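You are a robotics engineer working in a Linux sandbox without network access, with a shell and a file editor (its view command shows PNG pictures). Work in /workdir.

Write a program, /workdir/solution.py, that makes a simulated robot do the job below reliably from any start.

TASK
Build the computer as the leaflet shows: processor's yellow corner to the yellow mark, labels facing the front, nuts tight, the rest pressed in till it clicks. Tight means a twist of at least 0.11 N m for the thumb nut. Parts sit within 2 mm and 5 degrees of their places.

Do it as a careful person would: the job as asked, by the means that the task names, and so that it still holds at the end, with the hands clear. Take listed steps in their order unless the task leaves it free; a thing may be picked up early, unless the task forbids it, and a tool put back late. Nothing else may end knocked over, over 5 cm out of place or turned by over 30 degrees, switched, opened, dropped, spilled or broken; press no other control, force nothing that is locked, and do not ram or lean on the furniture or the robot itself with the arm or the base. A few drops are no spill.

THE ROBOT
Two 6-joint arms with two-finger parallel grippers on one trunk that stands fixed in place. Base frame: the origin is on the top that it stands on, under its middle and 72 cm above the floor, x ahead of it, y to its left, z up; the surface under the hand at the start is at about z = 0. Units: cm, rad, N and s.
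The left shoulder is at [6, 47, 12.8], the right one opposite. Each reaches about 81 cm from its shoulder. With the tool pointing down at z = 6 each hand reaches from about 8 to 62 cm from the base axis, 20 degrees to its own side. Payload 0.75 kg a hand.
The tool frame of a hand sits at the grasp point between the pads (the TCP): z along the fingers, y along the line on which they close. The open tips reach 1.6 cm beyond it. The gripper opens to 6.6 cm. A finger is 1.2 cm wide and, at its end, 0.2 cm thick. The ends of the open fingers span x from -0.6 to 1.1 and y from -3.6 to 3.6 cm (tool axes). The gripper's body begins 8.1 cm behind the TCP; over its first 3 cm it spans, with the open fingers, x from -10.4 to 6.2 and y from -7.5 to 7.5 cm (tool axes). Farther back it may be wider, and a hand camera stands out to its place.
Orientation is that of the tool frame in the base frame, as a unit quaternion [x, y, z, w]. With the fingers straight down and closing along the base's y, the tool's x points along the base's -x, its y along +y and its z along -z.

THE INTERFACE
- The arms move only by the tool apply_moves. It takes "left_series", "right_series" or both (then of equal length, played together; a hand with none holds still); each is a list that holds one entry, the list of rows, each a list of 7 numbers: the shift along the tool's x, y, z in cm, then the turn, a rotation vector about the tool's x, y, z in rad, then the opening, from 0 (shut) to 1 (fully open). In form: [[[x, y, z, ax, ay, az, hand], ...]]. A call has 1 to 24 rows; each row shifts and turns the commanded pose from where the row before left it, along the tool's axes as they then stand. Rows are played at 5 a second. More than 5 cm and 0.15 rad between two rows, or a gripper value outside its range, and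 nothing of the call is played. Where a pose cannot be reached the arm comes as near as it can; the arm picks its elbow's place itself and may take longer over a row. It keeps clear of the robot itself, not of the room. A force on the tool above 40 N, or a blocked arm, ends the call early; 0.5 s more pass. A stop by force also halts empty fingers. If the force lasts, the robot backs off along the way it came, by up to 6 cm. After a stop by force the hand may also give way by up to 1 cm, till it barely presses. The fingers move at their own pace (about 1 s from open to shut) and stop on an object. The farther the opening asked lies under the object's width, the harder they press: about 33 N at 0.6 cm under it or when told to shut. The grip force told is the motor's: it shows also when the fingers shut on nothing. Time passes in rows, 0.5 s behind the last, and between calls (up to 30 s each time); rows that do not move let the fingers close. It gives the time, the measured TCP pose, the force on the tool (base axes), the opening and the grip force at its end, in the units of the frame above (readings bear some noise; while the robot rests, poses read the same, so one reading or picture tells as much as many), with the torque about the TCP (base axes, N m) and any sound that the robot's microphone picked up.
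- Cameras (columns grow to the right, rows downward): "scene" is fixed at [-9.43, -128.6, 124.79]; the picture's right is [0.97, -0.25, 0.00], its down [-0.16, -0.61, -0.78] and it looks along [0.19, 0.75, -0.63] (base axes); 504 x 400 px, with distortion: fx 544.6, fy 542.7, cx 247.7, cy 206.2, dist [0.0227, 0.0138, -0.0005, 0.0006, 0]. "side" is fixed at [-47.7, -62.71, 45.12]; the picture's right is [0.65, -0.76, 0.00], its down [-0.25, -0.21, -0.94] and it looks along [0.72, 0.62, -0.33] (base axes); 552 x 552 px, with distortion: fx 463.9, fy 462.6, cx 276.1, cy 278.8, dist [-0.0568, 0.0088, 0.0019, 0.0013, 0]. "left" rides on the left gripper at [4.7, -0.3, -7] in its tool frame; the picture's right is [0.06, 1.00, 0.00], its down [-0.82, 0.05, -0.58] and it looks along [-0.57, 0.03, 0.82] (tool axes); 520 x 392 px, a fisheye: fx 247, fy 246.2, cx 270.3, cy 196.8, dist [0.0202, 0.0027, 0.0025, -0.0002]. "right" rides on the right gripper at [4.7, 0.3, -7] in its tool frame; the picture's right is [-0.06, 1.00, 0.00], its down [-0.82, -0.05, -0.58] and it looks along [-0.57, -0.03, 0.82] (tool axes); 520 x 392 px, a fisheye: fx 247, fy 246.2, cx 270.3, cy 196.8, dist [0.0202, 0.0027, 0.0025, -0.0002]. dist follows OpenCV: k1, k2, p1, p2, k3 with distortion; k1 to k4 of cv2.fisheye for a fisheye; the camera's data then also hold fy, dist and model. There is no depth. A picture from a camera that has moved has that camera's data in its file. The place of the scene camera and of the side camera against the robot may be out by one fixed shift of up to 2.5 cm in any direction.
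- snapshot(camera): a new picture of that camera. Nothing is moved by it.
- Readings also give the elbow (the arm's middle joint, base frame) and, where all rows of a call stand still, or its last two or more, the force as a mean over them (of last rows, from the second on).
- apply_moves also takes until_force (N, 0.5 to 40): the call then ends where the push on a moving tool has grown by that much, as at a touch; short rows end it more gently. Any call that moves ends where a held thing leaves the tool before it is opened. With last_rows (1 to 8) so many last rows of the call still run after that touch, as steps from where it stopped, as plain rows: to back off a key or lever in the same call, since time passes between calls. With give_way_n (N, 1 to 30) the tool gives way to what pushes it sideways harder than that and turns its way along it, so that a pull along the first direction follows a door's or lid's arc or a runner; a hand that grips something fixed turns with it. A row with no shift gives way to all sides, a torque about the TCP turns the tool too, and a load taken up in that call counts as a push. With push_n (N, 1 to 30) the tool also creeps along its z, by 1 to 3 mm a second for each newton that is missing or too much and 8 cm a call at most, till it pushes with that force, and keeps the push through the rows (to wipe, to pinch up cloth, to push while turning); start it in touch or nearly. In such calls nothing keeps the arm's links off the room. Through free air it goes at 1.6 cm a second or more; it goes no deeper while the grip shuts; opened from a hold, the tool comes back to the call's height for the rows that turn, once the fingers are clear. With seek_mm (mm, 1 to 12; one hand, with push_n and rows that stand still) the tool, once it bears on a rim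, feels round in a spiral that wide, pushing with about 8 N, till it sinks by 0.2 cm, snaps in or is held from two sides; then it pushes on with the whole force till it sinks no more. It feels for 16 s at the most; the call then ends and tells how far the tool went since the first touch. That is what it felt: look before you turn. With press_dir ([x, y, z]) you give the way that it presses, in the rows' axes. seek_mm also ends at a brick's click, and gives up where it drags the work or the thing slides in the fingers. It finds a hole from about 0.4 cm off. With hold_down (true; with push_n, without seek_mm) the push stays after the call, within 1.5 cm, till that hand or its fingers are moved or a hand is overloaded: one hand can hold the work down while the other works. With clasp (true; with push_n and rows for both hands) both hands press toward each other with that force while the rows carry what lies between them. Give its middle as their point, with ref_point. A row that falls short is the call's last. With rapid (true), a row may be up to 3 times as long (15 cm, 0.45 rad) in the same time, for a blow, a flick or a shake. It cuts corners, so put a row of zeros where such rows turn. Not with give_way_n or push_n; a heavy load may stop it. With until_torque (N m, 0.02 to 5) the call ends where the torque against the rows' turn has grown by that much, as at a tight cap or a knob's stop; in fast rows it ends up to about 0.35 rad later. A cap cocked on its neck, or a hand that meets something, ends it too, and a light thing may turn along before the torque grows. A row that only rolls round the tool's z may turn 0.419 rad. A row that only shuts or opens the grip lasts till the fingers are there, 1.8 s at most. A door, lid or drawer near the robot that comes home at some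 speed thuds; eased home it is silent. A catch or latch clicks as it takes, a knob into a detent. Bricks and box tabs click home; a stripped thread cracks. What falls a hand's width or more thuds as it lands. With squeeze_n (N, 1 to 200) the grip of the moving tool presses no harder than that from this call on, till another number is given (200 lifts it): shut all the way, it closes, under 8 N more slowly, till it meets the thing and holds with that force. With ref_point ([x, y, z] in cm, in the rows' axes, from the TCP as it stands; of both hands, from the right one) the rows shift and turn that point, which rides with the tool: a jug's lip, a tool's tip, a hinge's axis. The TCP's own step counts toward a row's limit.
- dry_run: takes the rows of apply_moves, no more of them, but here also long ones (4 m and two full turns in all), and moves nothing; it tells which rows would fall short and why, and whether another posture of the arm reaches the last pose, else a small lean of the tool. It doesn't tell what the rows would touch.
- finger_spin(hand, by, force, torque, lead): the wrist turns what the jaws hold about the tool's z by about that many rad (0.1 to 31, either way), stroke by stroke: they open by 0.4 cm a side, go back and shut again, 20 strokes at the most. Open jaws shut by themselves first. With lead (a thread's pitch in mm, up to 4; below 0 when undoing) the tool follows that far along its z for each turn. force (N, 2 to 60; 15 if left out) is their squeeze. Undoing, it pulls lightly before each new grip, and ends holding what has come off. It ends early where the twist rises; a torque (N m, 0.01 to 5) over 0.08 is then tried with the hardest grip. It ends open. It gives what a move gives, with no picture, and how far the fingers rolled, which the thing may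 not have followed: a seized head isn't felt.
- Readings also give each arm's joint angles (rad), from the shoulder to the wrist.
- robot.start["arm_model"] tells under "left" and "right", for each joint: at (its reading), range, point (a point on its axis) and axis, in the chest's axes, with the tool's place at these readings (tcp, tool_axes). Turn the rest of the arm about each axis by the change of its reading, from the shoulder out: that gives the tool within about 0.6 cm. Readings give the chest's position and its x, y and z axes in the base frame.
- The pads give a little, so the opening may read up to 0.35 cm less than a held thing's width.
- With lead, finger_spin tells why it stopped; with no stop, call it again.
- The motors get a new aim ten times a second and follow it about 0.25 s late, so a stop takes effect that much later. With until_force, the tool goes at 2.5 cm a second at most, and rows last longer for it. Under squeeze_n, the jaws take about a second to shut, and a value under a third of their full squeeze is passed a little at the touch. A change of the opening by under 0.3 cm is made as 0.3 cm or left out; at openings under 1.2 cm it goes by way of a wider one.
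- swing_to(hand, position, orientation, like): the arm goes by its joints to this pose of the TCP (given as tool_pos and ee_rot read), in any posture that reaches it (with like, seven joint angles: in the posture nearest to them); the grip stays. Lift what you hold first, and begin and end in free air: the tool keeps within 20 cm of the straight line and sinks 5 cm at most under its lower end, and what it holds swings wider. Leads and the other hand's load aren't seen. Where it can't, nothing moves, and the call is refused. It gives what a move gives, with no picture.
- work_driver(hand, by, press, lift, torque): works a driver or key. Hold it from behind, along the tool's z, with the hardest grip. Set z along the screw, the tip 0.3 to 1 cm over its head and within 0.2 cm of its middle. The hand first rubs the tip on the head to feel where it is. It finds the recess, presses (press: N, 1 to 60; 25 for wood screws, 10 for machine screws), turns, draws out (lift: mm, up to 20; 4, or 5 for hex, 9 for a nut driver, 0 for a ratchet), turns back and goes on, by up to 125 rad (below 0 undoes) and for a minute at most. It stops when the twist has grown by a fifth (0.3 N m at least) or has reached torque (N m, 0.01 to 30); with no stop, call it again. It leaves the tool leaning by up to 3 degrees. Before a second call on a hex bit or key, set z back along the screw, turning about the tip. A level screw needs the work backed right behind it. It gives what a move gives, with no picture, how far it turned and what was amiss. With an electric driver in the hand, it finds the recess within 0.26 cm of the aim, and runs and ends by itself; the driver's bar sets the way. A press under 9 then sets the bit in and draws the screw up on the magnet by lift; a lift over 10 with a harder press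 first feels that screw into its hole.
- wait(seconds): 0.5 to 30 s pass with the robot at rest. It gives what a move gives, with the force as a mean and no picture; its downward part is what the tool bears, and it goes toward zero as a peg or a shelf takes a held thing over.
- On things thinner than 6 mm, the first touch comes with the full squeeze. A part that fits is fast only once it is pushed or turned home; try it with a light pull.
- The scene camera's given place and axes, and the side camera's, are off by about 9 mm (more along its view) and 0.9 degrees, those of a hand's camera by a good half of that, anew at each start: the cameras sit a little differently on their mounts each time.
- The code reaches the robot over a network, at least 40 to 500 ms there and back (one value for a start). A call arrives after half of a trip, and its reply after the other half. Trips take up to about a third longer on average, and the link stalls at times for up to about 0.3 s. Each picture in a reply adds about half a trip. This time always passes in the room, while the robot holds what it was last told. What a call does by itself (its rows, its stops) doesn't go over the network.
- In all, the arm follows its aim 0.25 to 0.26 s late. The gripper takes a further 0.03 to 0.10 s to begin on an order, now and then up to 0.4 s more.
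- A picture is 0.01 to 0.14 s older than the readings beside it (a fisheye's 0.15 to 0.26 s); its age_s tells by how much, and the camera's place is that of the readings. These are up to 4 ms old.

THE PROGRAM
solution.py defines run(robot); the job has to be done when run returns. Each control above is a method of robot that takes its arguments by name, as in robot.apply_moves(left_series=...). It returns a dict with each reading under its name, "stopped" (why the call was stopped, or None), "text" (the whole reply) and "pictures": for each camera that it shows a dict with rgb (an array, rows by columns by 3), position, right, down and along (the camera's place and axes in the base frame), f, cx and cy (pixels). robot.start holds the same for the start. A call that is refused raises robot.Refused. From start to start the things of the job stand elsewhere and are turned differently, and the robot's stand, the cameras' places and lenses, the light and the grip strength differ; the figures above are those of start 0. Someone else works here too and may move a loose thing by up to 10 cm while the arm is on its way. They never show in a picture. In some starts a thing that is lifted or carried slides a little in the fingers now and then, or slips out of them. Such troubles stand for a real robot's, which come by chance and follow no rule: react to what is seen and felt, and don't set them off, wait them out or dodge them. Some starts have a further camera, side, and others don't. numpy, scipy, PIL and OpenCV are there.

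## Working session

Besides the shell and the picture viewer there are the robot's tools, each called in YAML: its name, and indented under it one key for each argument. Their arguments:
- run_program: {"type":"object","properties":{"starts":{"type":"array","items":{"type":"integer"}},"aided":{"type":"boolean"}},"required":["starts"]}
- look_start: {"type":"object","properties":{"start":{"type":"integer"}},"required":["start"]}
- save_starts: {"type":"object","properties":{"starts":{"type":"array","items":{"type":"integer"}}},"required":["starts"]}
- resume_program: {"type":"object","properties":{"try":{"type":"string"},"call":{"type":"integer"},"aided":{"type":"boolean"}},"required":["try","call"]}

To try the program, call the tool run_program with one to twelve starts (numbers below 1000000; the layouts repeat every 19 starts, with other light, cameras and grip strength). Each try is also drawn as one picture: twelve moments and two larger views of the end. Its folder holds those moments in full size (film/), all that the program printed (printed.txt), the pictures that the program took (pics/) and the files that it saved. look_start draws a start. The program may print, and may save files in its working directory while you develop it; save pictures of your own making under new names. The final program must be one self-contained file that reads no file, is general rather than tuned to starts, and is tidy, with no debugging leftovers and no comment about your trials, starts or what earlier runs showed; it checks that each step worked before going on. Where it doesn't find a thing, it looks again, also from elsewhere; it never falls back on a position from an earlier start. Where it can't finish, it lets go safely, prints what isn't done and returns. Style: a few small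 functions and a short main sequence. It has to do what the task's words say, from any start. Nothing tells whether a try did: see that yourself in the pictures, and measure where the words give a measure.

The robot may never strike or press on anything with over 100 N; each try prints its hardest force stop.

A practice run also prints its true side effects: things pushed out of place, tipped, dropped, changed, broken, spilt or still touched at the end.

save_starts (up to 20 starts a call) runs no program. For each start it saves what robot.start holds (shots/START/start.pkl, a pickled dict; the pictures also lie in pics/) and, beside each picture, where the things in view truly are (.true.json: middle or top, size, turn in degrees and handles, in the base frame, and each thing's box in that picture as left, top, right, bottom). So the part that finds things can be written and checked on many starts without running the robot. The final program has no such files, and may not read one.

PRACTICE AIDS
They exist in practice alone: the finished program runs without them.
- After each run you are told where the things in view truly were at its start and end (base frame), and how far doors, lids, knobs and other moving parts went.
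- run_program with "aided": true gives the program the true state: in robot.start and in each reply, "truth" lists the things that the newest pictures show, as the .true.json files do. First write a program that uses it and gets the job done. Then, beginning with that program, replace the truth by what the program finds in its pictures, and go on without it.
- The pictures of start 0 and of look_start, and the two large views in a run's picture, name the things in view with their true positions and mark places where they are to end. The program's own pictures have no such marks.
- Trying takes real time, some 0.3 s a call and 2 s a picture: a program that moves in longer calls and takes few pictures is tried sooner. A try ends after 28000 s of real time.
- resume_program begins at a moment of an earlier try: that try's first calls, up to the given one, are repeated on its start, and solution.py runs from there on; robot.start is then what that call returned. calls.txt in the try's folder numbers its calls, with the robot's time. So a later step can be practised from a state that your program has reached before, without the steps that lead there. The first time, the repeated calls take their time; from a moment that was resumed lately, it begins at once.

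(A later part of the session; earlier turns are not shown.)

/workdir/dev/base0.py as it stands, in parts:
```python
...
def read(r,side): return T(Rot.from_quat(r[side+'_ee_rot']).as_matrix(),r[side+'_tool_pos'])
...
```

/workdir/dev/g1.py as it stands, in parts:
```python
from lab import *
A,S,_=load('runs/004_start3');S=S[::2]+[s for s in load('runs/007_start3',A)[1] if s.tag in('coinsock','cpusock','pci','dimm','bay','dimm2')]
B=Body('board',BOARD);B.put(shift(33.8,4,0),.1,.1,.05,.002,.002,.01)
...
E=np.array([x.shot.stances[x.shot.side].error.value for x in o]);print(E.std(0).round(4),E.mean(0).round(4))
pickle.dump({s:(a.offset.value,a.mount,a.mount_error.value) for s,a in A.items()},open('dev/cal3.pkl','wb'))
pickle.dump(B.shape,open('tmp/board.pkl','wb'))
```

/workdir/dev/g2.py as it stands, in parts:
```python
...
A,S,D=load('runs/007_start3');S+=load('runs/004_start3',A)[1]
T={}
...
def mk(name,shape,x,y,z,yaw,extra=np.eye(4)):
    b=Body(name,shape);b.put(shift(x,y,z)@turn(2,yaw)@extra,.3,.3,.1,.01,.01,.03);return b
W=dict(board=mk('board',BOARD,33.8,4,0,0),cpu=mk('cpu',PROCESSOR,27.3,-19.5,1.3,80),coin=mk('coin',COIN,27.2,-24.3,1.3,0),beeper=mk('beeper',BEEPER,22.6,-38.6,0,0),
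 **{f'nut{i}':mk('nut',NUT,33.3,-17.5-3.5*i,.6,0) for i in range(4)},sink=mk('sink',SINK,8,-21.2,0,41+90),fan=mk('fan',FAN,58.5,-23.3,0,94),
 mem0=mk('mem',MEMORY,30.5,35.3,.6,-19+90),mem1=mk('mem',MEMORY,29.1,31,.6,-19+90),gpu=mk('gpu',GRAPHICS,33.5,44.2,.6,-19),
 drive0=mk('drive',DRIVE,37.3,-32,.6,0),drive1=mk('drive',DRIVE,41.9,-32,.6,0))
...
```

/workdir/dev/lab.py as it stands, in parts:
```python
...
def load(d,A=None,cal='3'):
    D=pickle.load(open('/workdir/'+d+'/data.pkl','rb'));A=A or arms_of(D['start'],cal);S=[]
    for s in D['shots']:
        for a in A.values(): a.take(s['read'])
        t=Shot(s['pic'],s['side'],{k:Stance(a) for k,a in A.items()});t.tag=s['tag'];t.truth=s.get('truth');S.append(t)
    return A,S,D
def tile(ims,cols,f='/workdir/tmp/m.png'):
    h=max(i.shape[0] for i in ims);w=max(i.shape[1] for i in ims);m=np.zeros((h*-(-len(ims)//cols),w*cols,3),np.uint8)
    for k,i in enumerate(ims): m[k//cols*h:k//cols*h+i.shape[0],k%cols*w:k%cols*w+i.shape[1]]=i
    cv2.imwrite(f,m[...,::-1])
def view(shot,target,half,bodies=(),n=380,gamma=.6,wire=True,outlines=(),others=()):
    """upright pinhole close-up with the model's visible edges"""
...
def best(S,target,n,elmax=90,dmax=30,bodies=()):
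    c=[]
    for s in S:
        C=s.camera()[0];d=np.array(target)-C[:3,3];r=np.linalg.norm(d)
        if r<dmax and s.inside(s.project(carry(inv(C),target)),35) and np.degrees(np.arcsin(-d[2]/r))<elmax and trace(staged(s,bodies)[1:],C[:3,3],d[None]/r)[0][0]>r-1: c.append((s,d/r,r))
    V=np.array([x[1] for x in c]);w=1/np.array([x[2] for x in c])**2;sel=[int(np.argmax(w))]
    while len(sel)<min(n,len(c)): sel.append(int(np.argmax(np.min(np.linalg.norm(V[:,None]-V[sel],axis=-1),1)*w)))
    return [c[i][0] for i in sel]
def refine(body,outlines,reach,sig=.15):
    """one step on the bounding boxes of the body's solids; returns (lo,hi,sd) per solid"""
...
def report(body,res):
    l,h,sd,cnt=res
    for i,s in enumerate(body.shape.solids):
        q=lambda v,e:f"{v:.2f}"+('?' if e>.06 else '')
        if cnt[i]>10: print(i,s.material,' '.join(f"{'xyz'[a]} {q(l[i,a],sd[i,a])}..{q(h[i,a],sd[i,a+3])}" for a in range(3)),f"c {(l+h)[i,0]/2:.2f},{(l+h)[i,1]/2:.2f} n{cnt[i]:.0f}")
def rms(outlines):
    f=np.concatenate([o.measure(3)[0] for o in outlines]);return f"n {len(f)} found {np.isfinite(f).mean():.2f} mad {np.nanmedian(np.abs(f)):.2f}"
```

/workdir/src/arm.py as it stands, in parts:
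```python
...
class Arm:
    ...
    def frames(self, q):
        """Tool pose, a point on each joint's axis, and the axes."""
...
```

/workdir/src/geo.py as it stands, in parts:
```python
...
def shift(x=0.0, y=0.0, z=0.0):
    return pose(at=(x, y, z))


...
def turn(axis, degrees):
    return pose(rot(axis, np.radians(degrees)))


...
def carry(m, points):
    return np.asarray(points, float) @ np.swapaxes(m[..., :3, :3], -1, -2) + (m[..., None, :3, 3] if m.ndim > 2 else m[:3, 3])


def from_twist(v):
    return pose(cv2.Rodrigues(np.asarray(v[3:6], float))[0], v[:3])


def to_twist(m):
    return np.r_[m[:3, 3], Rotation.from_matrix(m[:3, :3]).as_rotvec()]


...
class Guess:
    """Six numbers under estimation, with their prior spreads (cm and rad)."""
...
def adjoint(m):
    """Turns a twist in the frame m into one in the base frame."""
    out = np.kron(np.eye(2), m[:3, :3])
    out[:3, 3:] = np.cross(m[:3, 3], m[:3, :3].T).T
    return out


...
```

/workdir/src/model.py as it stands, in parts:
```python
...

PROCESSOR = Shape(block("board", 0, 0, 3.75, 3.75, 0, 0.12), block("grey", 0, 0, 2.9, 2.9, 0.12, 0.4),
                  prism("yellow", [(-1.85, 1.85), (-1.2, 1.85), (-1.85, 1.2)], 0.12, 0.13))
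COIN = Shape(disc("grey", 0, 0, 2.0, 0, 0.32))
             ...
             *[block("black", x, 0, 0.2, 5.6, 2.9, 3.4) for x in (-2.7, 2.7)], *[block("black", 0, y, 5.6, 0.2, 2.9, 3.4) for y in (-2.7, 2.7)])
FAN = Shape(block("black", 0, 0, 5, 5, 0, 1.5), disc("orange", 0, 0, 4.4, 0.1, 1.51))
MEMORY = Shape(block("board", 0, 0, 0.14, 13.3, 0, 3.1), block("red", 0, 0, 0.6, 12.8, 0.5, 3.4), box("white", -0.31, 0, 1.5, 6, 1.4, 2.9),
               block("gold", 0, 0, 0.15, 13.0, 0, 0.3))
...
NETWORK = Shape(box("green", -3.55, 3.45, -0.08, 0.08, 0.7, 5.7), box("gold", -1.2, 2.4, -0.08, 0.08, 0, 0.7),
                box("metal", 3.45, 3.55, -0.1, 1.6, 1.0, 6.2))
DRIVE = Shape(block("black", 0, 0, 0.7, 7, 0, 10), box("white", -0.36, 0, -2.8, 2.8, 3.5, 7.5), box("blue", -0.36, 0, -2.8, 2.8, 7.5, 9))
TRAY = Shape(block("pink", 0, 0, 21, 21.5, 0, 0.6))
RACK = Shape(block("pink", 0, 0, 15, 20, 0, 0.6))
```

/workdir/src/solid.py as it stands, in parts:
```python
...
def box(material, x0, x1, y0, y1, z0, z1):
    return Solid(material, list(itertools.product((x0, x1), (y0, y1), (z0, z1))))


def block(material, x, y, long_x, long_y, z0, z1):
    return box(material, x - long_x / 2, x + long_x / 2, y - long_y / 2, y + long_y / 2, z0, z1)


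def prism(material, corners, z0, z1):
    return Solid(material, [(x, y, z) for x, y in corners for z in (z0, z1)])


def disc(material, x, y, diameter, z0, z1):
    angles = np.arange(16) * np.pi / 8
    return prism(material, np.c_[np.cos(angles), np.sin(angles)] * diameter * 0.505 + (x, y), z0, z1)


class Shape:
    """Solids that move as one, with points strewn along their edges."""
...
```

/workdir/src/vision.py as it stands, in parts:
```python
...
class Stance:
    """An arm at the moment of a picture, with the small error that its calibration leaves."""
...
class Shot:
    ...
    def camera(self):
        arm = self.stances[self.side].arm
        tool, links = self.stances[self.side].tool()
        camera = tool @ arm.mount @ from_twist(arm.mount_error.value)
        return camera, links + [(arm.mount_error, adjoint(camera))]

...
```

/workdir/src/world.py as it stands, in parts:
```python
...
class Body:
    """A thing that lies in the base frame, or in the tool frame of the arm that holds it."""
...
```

View /workdir/tmp/m.png

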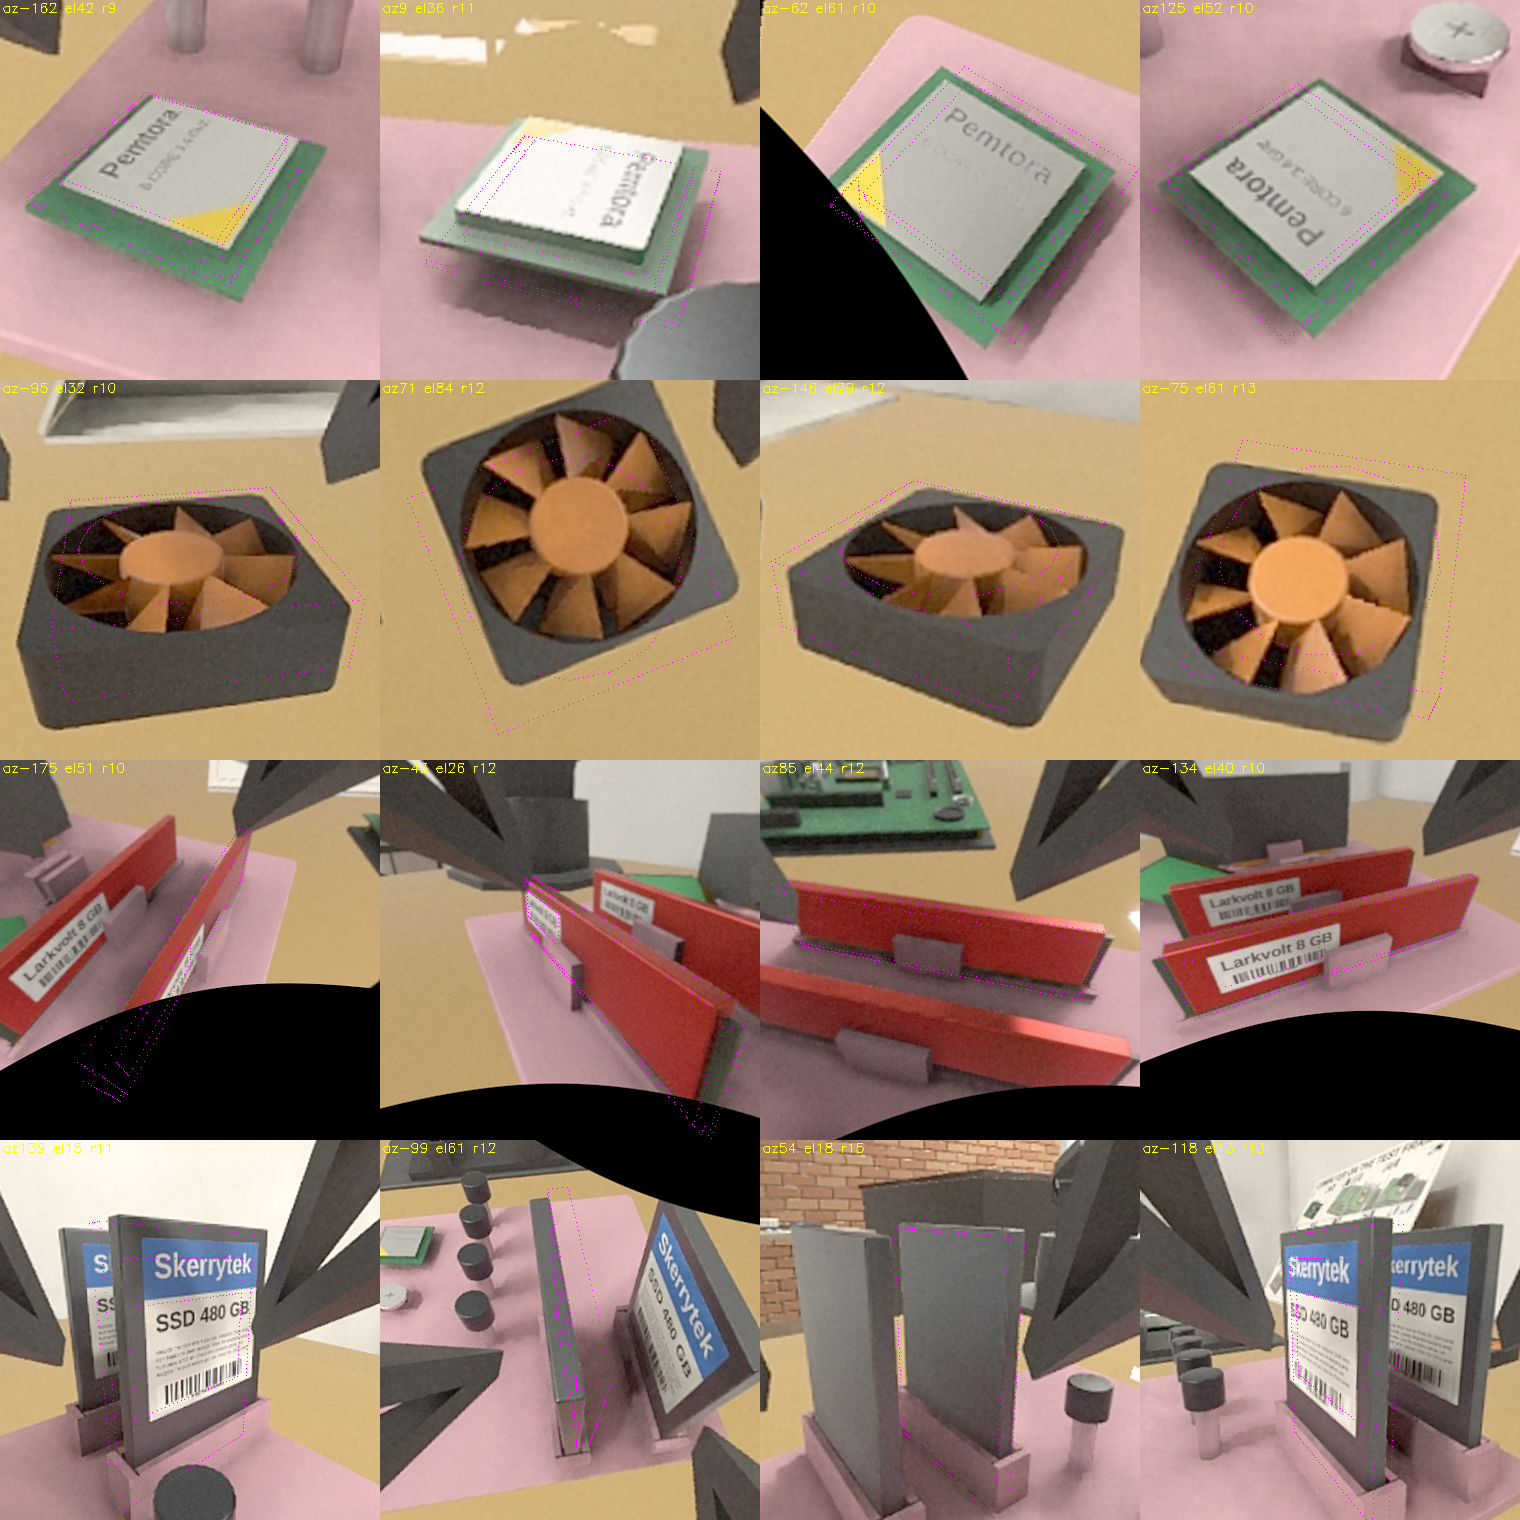

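```bash
cd /workdir; python3 - <<'E'
m=open('src/model.py').read()
m=m.replace('prism("yellow", [(-1.85, 1.85), (-1.2, 1.85), (-1.85, 1.2)], 0.12, 0.13))','prism("yellow", [(-1.4, 1.4), (-0.35, 1.4), (-1.4, 0.35)], 0.12, 0.41))')
m=m.replace('block("board", 0, 0, 3.75','block("green", 0, 0, 3.75')
m=m.replace('FAN = Shape(block("black", 0, 0, 5, 5, 0, 1.5), disc("orange", 0, 0, 4.4, 0.1, 1.51))','FAN = Shape(block("black", 0, 0, 5, 5, 0, 1.5), disc("unknown", 0, 0, 4.6, 0.1, 1.51), disc("orange", 0, 0, 1.7, 0.1, 1.52))')
m=m.replace('box("white", -0.31, 0, 1.5, 6, 1.4, 2.9)','box("white", -0.31, 0, 0.8, 5.2, 1.3, 2.8)')
m=m.replace('box("white", -0.36, 0, -2.8, 2.8, 3.5, 7.5), box("blue", -0.36, 0, -2.8, 2.8, 7.5, 9)','box("white", -0.36, 0, -2.8, 2.8, 3.0, 7.5), box("blue", -0.36, 0, -2.8, 2.8, 7.5, 9.4)')
m=m.replace('''TRAY = Shape(block("pink", 0, 0, 21, 21.5, 0, 0.6))
RACK = Shape(block("pink", 0, 0, 15, 20, 0, 0.6))''','''TRAY = Shape(block("pink", 0, 0, 21.5, 21, 0, 0.6), *[block("pink", x, -6, 1.4, 7.7, 0.6, 2.6) for x in (2.5, 7.1)],
             block("pink", -7.5, 6.5, 2, 2, 0.6, 1.3), block("pink", -7.6, 1.7, 1.2, 1.2, 0.6, 1.3))
RACK = Shape(block("pink", 0, 0, 21.5, 21, 0, 0.6), *[block("pink", 0, y, 3, 1.3, 0.6, 2.1) for y in (-7.4, -2.9)],
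             block("pink", 0, 1.7, 2.4, 0.9, 0.6, 2.5), block("pink", 0, 6.7, 3, 0.9, 0.6, 2.5))''')
open('src/model.py','w').write(m)
E
cat > dev/g3.py <<'E'
from g2 import *
W['tray']=mk('tray',TRAY,34.8,-26,0,0);W['rack']=mk('rack',RACK,31.4,38,0,-19)
W['net']=mk('net',NETWORK,26.8,42.2,1.3,-141,turn(1,-12)@turn(0,-90)@shift(0,0,-3.1))
W['board'].put(shift(33.8,4,0),1e-3,1e-3,.05,1e-4,1e-4,1e-4)
G=[g for a in A.values() for g in(a.offset,a.mount_error)]
Sb=[s for s in S if s.tag in('coinsock','cpusock','pci','dimm','bay','dimm2')][::2]+S[-90::4]
bodies=list(W.values())
o,_=fit(Sb,[W['board']],[W['board']],G+[W['board'].error],(6,4,3,2));print(rms(o),W['board'].error.value.round(3))
for a in A.values(): print(np.degrees(a.offset.value*a.signs).round(2),a.mount_error.value.round(3))
pickle.dump({s:(a.offset.value,a.mount,a.mount_error.value) for s,a in A.items()},open('dev/cal3.pkl','wb'))
tags=dict(cpu='cpu',coin='cpu',beeper='beeper',nut1='nut',sink='sink',fan='fan',mem0='mem',mem1='mem',gpu='gpu',drive0='drive',drive1='drive',net='net',tray='nut',rack='net')
for n,tag in tags.items():
    b=W[n];b.put(b.at,.5,.5,.3,.03,.03,.05) if n!='net' else b.put(b.at,1,.2)
    o,_=fit([s for s in S if s.tag==tag],bodies,[b],[b.error],(10,8,5,3,2));print(n,rms(o),b.error.value[:3].round(2),np.degrees(b.error.value[3:]).round(1))
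ims=[]
for n,h in(('net',5),('gpu',8),('sink',6),('rack',12)):
    b=W[n];c=carry(b.at,b.shape.corners.mean(0));ims+=[view(s,c,h,[b],380) for s in best(S,c,4,85)]
tile(ims,4)
pickle.dump({n:b.at for n,b in W.items()},open('tmp/poses3.pkl','wb'))
E
time python3 dev/g3.py
```

```text
n 40681 found 0.87 mad 0.25 [-0.    -0.    -0.114  0.    -0.    -0.   ]
[-1.15 -0.36  0.37  2.73  0.21  0.23] [ 0.306 -0.135  0.384  0.003  0.002 -0.002]
[-1.19  0.59 -0.82  1.1   2.38 -2.1 ] [ 0.283  0.034 -0.14  -0.006  0.009 -0.005]
cpu n 2046 found 0.92 mad 0.18 [-0.18  0.03  0.16] [ 0.2 -0.5 -0.1]
coin n 516 found 0.78 mad 0.42 [-0.16  0.02  0.11] [ 0.4 -0.7  0.5]
beeper n 481 found 1.00 mad 0.17 [-0.28 -0.08  0.07] [-0.1 -0.2 -0.2]
nut1 n 813 found 0.65 mad 0.40 [-0.1  -0.01  0.05] [ 0.9 -0.5  0.3]
sink n 5085 found 0.76 mad 0.68 [-0.37  0.39  0.15] [ 0.2 -0.3 -0.5]
fan n 1427 found 0.94 mad 0.09 [-0.24 -0.62 -0.05] [-0.4 -0.3  0.3]
mem0 n 2368 found 0.83 mad 0.28 [-0.09  0.15 -0.01] [ 2.9 -0.9  0.4]
mem1 n 2478 found 0.80 mad 0.23 [-0.23 -0.05 -0.02] [-2.1  0.8  0.4]
gpu n 3257 found 0.68 mad 0.36 [-0.24 -0.13 -0.05] [-2.2  0.7  0.3]
drive0 n 1214 found 0.85 mad 0.28 [-0.25 -0.32  0.23] [-0.4 -0.2 -0.5]
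drive1 n 969 found 0.83 mad 0.24 [-0.24 -0.31  0.1 ] [-0.  -0.3 -0.2]
net n 1941 found 0.41 mad 0.18 [ 1.14 -0.31  0.75] [18.3 -0.4 -1.2]
tray n 1702 found 0.99 mad 0.08 [-0.17 -0.11  0.08] [-0.   0.  -0.1]
rack n 1673 found 0.87 mad 0.12 [-0.25 -0.19 -0.06] [0.3 0.1 0.3]
real	0m14.159s
user	0m25.457s
sys	0m0.603s
```

View /workdir/tmp/m.png

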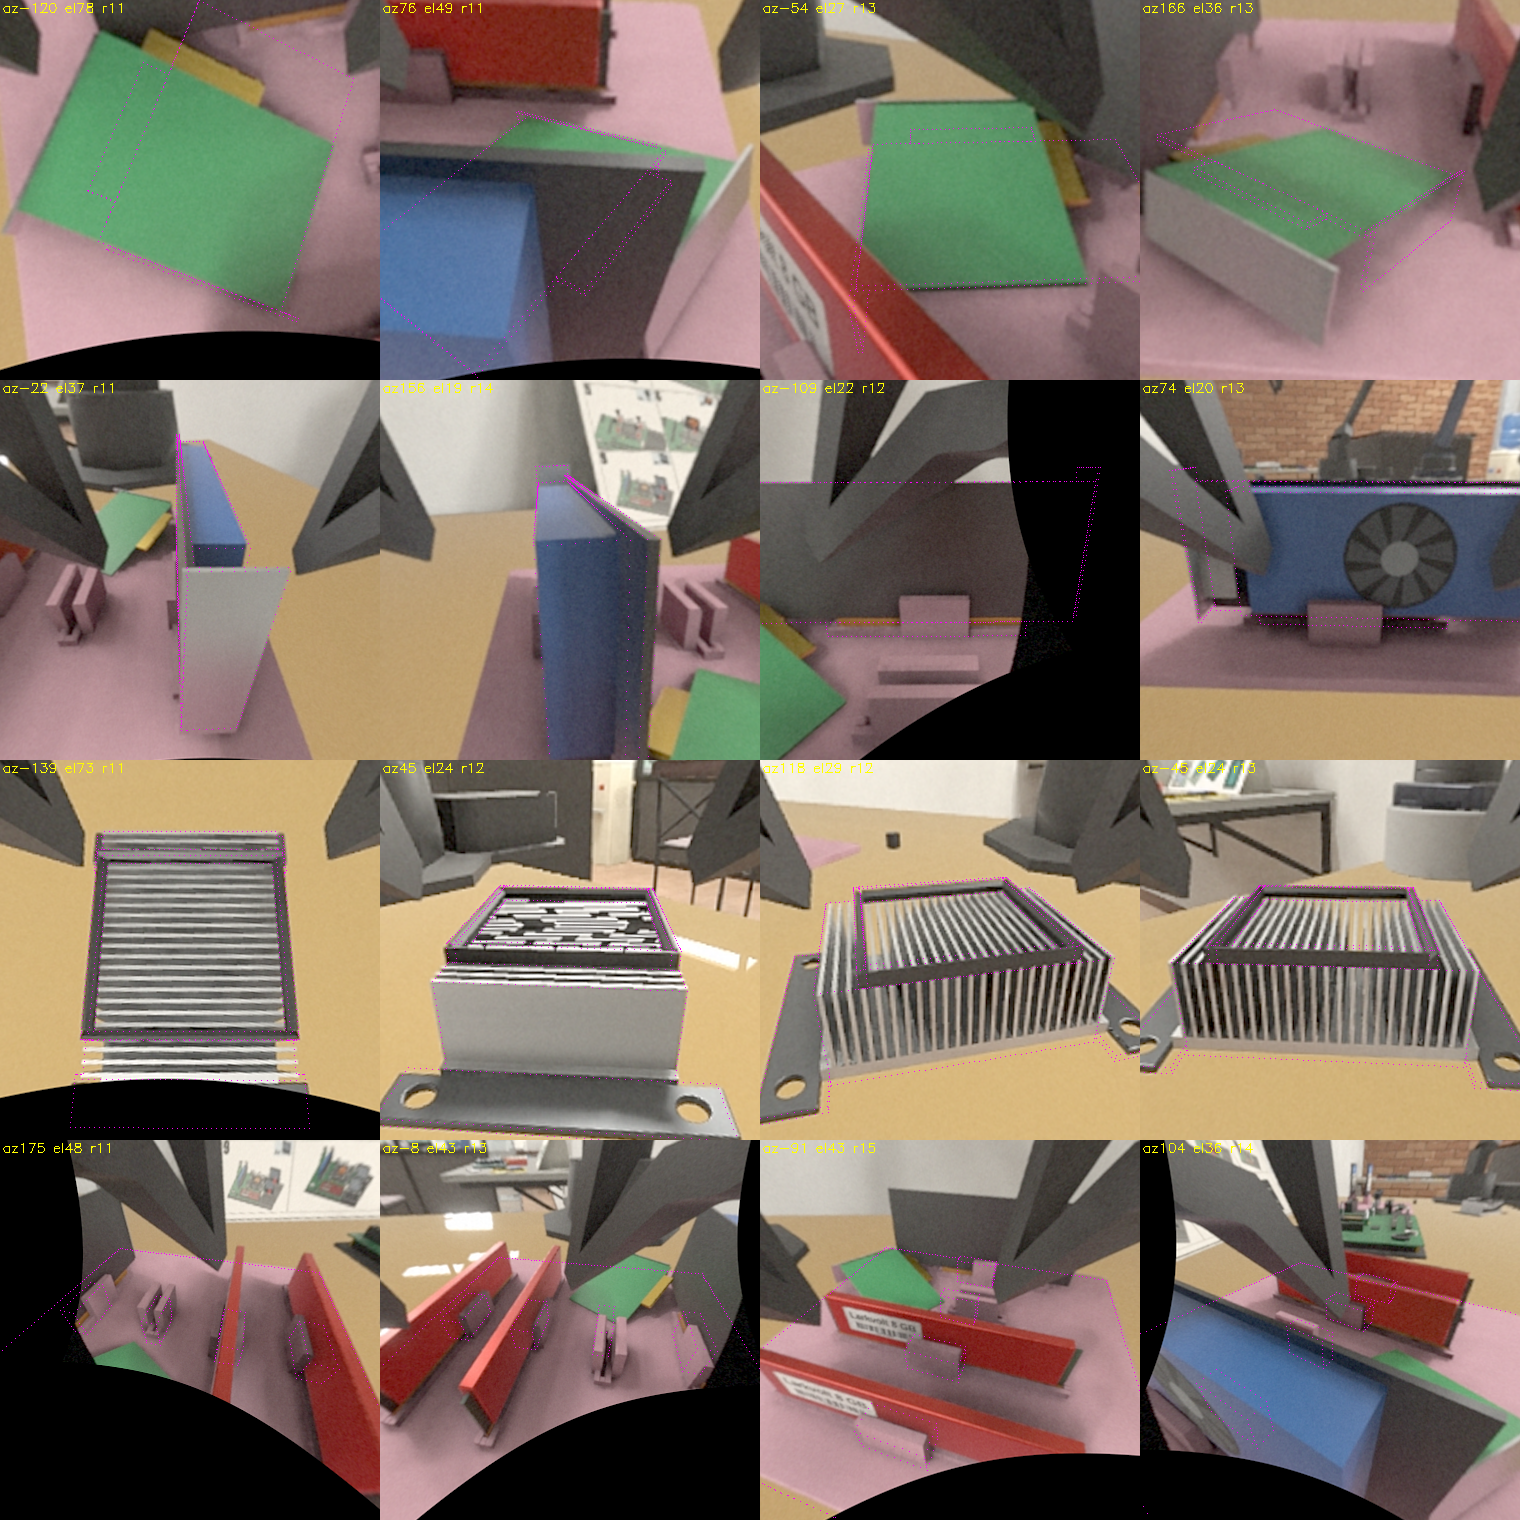

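```bash
cd /workdir; cat > dev/g4.py <<'E'
from g2 import *
W['tray']=mk('tray',TRAY,34.8,-26,0,0);W['rack']=mk('rack',RACK,31.4,38,0,-19)
P=pickle.load(open('tmp/poses3.pkl','rb'))
for n,b in W.items(): b.put(P[n],.1,.02)
W['net']=mk('net',NETWORK,26.6,42.1,1.4,127,turn(1,-12)@turn(0,-90)@shift(0,0,-3.1))
bodies=list(W.values())
tags=dict(cpu='cpu',coin='cpu nut',beeper='beeper',nut1='nut cpu',sink='sink',fan='fan',mem1='mem net',gpu='gpu net',drive0='drive nut',net='net gpu',tray='nut cpu drive',rack='net gpu mem')
for n,tag in tags.items():
    b=W[n];b.put(b.at,.3,.03) if n!='net' else b.put(b.at,1,.2)
    SS=[s for s in S if s.tag in tag.split()]
    o,_=fit(SS,bodies,[b],[b.error],(10,6,4))
    for reach in(5,5,4,4,3,3,3,2,2):
        o,_=fit(SS,bodies,[b],[b.error],(reach,),lambda b:2);res=refine(b,o,reach+1)
    print('==',n,rms(o),b.at[:3,3].round(2));report(b,res)
    print('  in mat',(inv(W['tray' if b.at[1,3]<0 else 'rack'].at)@b.at)[:3,3].round(2))
ims=[]
for n,h in(('net',5),('gpu',8),('sink',6),('mem1',8)):
    b=W[n];c=carry(b.at,b.shape.corners.mean(0));ims+=[view(s,c,h,[b],380) for s in best(S,c,4,85)]
tile(ims,4)
pickle.dump({n:b.at for n,b in W.items()},open('tmp/poses3b.pkl','wb'))
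E
time python3 dev/g4.py
```

```text
== cpu n 2604 found 0.99 mad 0.11 [ 27.11 -19.47   1.47]
0 green x -1.88..1.88 y -1.88..1.87 z -0.02..0.09 c 0.00,-0.01 n1308
1 grey x -1.46..1.46 y -1.47..1.45 z 0.39..0.40 c 0.00,-0.01 n947
2 yellow x -1.44..-0.35 y 0.34..1.43 z 0.40..0.41 c -0.90,0.88 n318
  in mat [-7.53  6.63  1.39]
== coin n 1023 found 0.99 mad 0.33 [ 26.99 -24.33   1.52]
0 grey x -0.93..1.04 y -0.97..1.03 z 0.17..0.23 c 0.06,0.03 n1012
  in mat [-7.64  1.78  1.44]
== beeper n 611 found 1.00 mad 0.10 [ 22.31 -38.68   0.08]
0 black x -0.61..0.60 y -0.61..0.61 z 0.03..1.18 c -0.00,-0.00 n548
1 grey x -0.12..0.12 y -0.12..0.12 z 0.10?..1.22 c -0.00,0.00 n63
  in mat [-1.231e+01 -1.258e+01 -1.000e-02]
== nut1 n 1830 found 0.66 mad 0.15 [ 33.18 -21.02   0.67]
0 metal x -0.35?..0.34? y -0.09?..0.49 z -0.03?..2.60? c -0.01,0.20 n32
1 black x -0.88..0.88 y -0.88..0.88 z 2.62..4.00 c -0.00,-0.00 n1182
  in mat [-1.45  5.09  0.6 ]
== sink n 7156 found 0.81 mad 0.16 [  7.63 -20.83   0.2 ]
0 metal x -2.85..2.82 y -3.74..3.81 z 0.27..2.91 c -0.02,0.03 n1251
1 black x -3.86..3.83 y -5.44..-4.05 z 0.34..0.55 c -0.02,-4.74 n786
2 black x -3.87..3.84 y 4.08..5.48 z 0.32..0.51 c -0.01,4.78 n621
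3 black x -2.84..-2.60 y -2.92..2.85 z 2.93..3.32 c -2.72,-0.03 n684
4 black x 2.59..2.81 y -2.80..2.84 z 2.92..3.33 c 2.70,0.02 n736
5 black x -2.83..2.80 y -2.95..-2.52 z 2.96..3.30 c -0.01,-2.73 n888
6 black x -2.84..2.82 y 2.55..2.85 z 2.93..3.29 c -0.01,2.70 n856
  in mat [-27.     5.26   0.12]
== fan n 1921 found 0.97 mad 0.10 [ 5.825e+01 -2.398e+01  4.000e-02]
0 black x -2.45..2.46 y -2.45..2.46 z -0.02..1.52 c 0.01,0.00 n1872
  in mat [23.61  2.16 -0.04]
== mem1 n 4079 found 0.79 mad 0.15 [28.89 31.02  0.56]
0 board x -0.05..0.06 y -6.69..6.69 z 0.17..3.14 c 0.01,-0.00 n486
1 red x -0.27..0.29 y -6.32..6.33 z 0.66..3.39 c 0.01,0.00 n2716
3 gold x 0.04?..0.07? y -6.56?..6.56? z 0.06?..0.30? c 0.06,-0.00 n40
  in mat [ 0.04 -7.16  0.66]
== gpu n 7062 found 0.64 mad 0.18 [33.27 44.13  0.52]
0 black x -7.29..7.31 y -0.09..0.10 z 0.81..6.48 c 0.01,0.01 n2291
1 gold x -3.05..5.47 y -0.14..0.02 z 0.43..0.74 c 1.21,-0.06 n472
2 blue x -6.21..5.06 y -0.18..1.50 z 1.40..6.20 c -0.57,0.66 n1375
3 metal x 7.21..7.30 y -0.15..1.52 z 1.05?..7.07 c 7.26,0.68 n360
  in mat [-0.03  6.67  0.55]
== drive0 n 1742 found 0.94 mad 0.11 [ 37.06 -32.3    0.82]
0 black x -0.35..0.34 y -3.50..3.49 z -0.00?..9.91 c -0.00,-0.01 n1006
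1 white x -0.39..-0.00? y -2.82..2.82 z 3.31..7.51? c -0.20,0.00 n329
2 blue x -0.38..-0.00? y -2.81..2.84 z 7.52..9.37 c -0.19,0.01 n298
  in mat [ 2.44 -6.19  0.74]
== net n 4659 found 0.88 mad 0.16 [29.02 44.02  1.61]
0 green x -3.56..3.55 y -0.08..0.08 z 0.75..5.61 c -0.01,-0.00 n2736
1 gold x -1.07..2.36 y -0.08..0.09 z 0.08..0.74 c 0.64,0.01 n653
2 metal x 3.45..3.53 y -0.12..1.55 z 0.93..6.20 c 3.49,0.71 n732
  in mat [-4.02  5.2   1.64]
== tray n 7014 found 0.99 mad 0.09 [ 34.59 -26.13   0.07]
0 pink x -10.74..10.72 y -10.51..10.51 z -0.01..0.60 c -0.01,-0.00 n6760
1 pink x 1.69..3.28? y -9.95..-2.15? z 0.60?..2.64 c 2.49,-6.05 n82
2 pink x 6.30..7.89 y -9.94..-2.00 z 0.60?..2.63 c 7.09,-5.97 n100
  in mat [0. 0. 0.]
== rack n 6798 found 0.95 mad 0.10 [ 3.118e+01  3.789e+01 -1.000e-02]
0 pink x -10.74..10.74 y -10.47..10.46 z 0.01..0.60 c -0.00,-0.01 n6127
1 pink x -1.41..1.41 y -8.13..-6.44 z 0.60?..2.51 c 0.00,-7.28 n133
2 pink x -1.41..1.41 y -3.60..-1.97 z 0.66?..2.53 c -0.00,-2.78 n169
3 pink x -1.09..1.39? y 1.44?..2.02 z 0.60?..2.78 c 0.15,1.73 n40
  in mat [0. 0. 0.]
real	0m37.074s
user	0m57.436s
sys	0m0.555s
```

```bash
cd /workdir; python3 - <<'E'
m=open('src/model.py').read()
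m=m[:m.index('PROCESSOR =')]+'''PROCESSOR = Shape(block("green", 0, 0, 3.75, 3.75, 0, 0.11), block("grey", 0, 0, 2.92, 2.92, 0.11, 0.41),
                  prism("yellow", [(-1.44, 1.44), (-0.35, 1.44), (-1.44, 0.35)], 0.4, 0.42))
COIN = Shape(disc("metal", 0, 0, 2.0, 0, 0.3), disc("grey", 0, 0, 2.0, 0.2, 0.31))
BEEPER = Shape(disc("black", 0, 0, 1.2, 0, 1.19), disc("grey", 0, 0, 0.26, 1.1, 1.21))
NUT = Shape(disc("metal", 0, 0, 0.9, 0, 2.6), disc("black", 0, 0, 1.77, 2.61, 3.99))
SINK = Shape(block("metal", 0, 0, 3.0, 3.0, 0, 0.4), block("metal", 0, 0, 5.62, 7.55, 0.4, 3.02),
             *[block("black", 0, y, 7.65, 1.38, 0.44, 0.64) for y in (-4.74, 4.74)],
             *[block("black", x, 0, 0.24, 5.64, 3.02, 3.42) for x in (-2.7, 2.7)],
             *[block("black", 0, y, 5.64, 0.24, 3.02, 3.42) for y in (-2.7, 2.7)])
FAN = Shape(prism("black", [(a * x, b * y) for a, b in ((2.48, 2.25), (2.25, 2.48)) for x in (1, -1) for y in (1, -1)], 0, 1.5),
            disc("unknown", 0, 0, 4.6, 1.4, 1.51), disc("orange", 0, 0, 1.7, 1.4, 1.52))
MEMORY = Shape(block("board", 0, 0, 0.13, 13.33, 0, 3.12), block("red", 0, 0, 0.57, 12.65, 0.65, 3.39),
               box("white", -0.3, 0, 0.2, 4.9, 1.3, 2.9))
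GRAPHICS = Shape(box("black", -7.3, 7.21, -0.08, 0.08, 0.78, 6.46), box("gold", -3.05, 5.47, -0.08, 0.08, 0, 0.78),
                 box("blue", -6.2, 5.06, 0.08, 1.5, 1.38, 6.18), box("metal", 7.21, 7.3, -0.12, 1.54, 0.93, 7.03))
NETWORK = Shape(box("green", -3.55, 3.45, -0.08, 0.08, 0.75, 5.61), box("gold", -1.07, 2.36, -0.08, 0.08, 0.03, 0.75),
                box("metal", 3.45, 3.54, -0.12, 1.55, 0.93, 6.2))
DRIVE = Shape(block("black", 0, 0, 0.7, 7, 0, 10), box("white", -0.37, 0, -2.82, 2.82, 3.39, 7.6), box("blue", -0.37, 0, -2.82, 2.82, 7.6, 9.46))
TRAY = Shape(block("pink", 0, 0, 21.5, 21, 0, 0.6), *[block("pink", x, -6, 1.6, 7.9, 0.6, 2.6) for x in (2.5, 7.1)],
             block("pink", -7.5, 6.5, 2, 2, 0.6, 1.3), block("pink", -7.6, 1.7, 1.2, 1.2, 0.6, 1.3))
RACK = Shape(block("pink", 0, 0, 21.5, 21, 0, 0.6), *[block("pink", 0, y, 2.8, 1.65, 0.6, 2.5) for y in (-7.25, -2.75)],
             *[block("pink", 0, y, 2.8, 1.2, 0.6, 2.5) for y in (1.75, 6.75)])
'''
open('src/model.py','w').write(m)
E
cat > dev/g5.py <<'E'
from g2 import *
import vision
W['tray']=mk('tray',TRAY,34.8,-26,0,0);W['rack']=mk('rack',RACK,31.4,38,0,-19)
P=pickle.load(open('tmp/poses3b.pkl','rb'));W['net']=Body('net',NETWORK);W['net'].put(P['net'],.3,.03)
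truth={n:b.at.copy() for n,b in W.items()}
for n in('gpu','mem0','mem1'): W[n].put(P[n],.3,.03)
for n in('sink','fan','beeper','tray','rack'): W[n].put(W[n].at,.03,.03,.02,.003,.003,.005)
W['board'].put(W['board'].at,.01,.01,.03,1e-4,1e-4,1e-4)
bodies=list(W.values())
S=[s for s in S[:-90] if s.tag not in('coinsock','cpusock','pci','dimm','bay','dimm2')][::2]+[s for s in S if s.tag in('coinsock','cpusock','pci','dimm','bay','dimm2')][::4]+S[-90::5]
use=[W[n] for n in('board','sink','fan','beeper','tray','rack')]
def fk2(arm,q,b,l,g):
    L0=arm.links;_,pts,ax=arm.frames(q)
    tool=arm.fk(q)[:3,3];arm_=lambda i,p:np.cross(p-pts[i],-Z)@ax[i]/30
    q=q+np.array([0,g[0]*arm_(1,pts[3])+g[1]*arm_(1,tool),g[2]*arm_(2,pts[3])+g[3]*arm_(2,tool),g[4]*arm_(3,tool),g[5]*arm_(4,tool),0])
    arm.links=list(np.array(L0)+l[:3]);t=arm.fk(q);arm.links=L0
    sh=shift(*arm.shoulder);return sh@from_twist(b)@inv(sh)@t
def tool(s):
    a=s.arm;v=[a.offset,a.b,a.l,a.g];key=np.concatenate([x.value for x in v]).tobytes()
    if getattr(s,'key',0)!=key:
        f=lambda x:fk2(a,s.read+x[0],*x[1:]);x=np.array([g.value for g in v]);T=f(x);links=[]
        for i,g in enumerate(v):
            J=[]
            for k in range(6): y=x.copy();y[i,k]+=1e-5;J.append(to_twist(f(y)@inv(T))/1e-5)
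            links.append((g,np.array(J).T))
        s.key,s.T,s.links=key,T,links+[(s.error,adjoint(T))]
    return s.T@from_twist(s.error.value),s.links
vision.Stance.tool=tool
for a in A.values(): a.b=Guess(1,.02);a.l=Guess(.5);a.g=Guess(.03)
for s in S:
    for t in s.stances.values(): t.error.spread*=5
o,_=fit(S,bodies,use,[],(10,6,4,3),lambda b:6);print(rms(o))
from scipy.optimize import least_squares
for side,a in A.items():
    SS=[s for s in S if s.side==side and sum(np.isfinite(x.found).sum() for x in o if x.shot is s)>250];C=[s.camera()[0] for s in SS];print(side,len(SS))
    for name,on in(('offsets',[0,0,0]),('+base',[1,0,0]),('+links',[0,1,0]),('+sag',[0,0,1]),('all',[1,1,1])):
        def res(x):
            x=x.reshape(5,6);r=[to_twist(inv(c)@fk2(a,s.stances[side].read+x[0],*(x[2:]*np.array(on)[:,None]))@a.mount@from_twist(x[1]))*[1,1,1,20,20,20] for s,c in zip(SS,C)]
            return np.r_[np.ravel(r),(x/[[.035]*6,[.35]*3+[.015]*3,[1]*3+[.02]*3,[.5]*6,[.03]*6]).ravel()*.04]
        r=least_squares(res,np.zeros(30),loss='soft_l1',f_scale=.1);e=r.fun[:-30].reshape(-1,6);x=r.x.reshape(5,6)
        print(name,np.sqrt((e**2).mean(0)).round(3),np.degrees(x[0]).round(1),*[x[2+i].round(3) for i in range(3) if on[i]])
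E
time python3 dev/g5.py
```

```text
n 20747 found 0.89 mad 0.25
left 19
offsets [0.056 0.061 0.063 0.052 0.053 0.048] [ 1.1 -0.4  0.4 -2.7  0.2 -0.3]
+base [0.05  0.044 0.049 0.052 0.051 0.043] [ 0.7 -0.1  0.4 -2.9  0.1 -0.4] [ 0.147  0.167  0.107  0.    -0.006  0.004]
+links [0.056 0.055 0.065 0.052 0.053 0.049] [ 1.1 -0.3  0.3 -2.7  0.2 -0.3] [ 0.028 -0.059  0.21   0.     0.     0.   ]
+sag [0.05  0.051 0.065 0.045 0.048 0.05 ] [ 1.1 -0.6 -0.1 -2.6  0.1 -0.3] [-0.003  0.006  0.015 -0.004 -0.006 -0.002]
all [0.042 0.041 0.052 0.047 0.044 0.044] [ 0.7 -0.8  0.  -2.9  0.1 -0.4] [ 0.159  0.188  0.063 -0.    -0.005  0.004] [ 0.025  0.12   0.24   0.    -0.     0.   ] [ 0.001  0.003  0.013 -0.001 -0.002 -0.005]
right 15
offsets [0.16  0.079 0.116 0.064 0.073 0.085] [-1.2  0.4 -0.8  1.1  2.4 -2.1]
+base [0.042 0.055 0.035 0.053 0.06  0.05 ] [-0.3  0.1 -0.2  1.3  2.3 -1.5] [ 0.751 -0.14  -0.03   0.    -0.002 -0.002]
+links [0.136 0.07  0.076 0.058 0.078 0.077] [-1.2 -0.  -0.1  1.1  2.2 -2.2] [0.188 0.137 0.047 0.    0.    0.   ]
+sag [0.142 0.089 0.076 0.051 0.069 0.08 ] [-1.2  0.5  0.8  1.   2.4 -2.2] [-0.002  0.001 -0.024 -0.006 -0.014  0.006]
all [0.043 0.052 0.038 0.051 0.052 0.047] [-0.3 -0.2 -0.2  1.2  2.4 -1.5] [ 0.747 -0.118 -0.145 -0.005  0.001 -0.002] [ 0.007 -0.031 -0.07   0.     0.     0.   ] [-0.003  0.002  0.008 -0.009 -0.011  0.006]
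real	0m39.407s
user	0m46.571s
sys	0m0.487s
```

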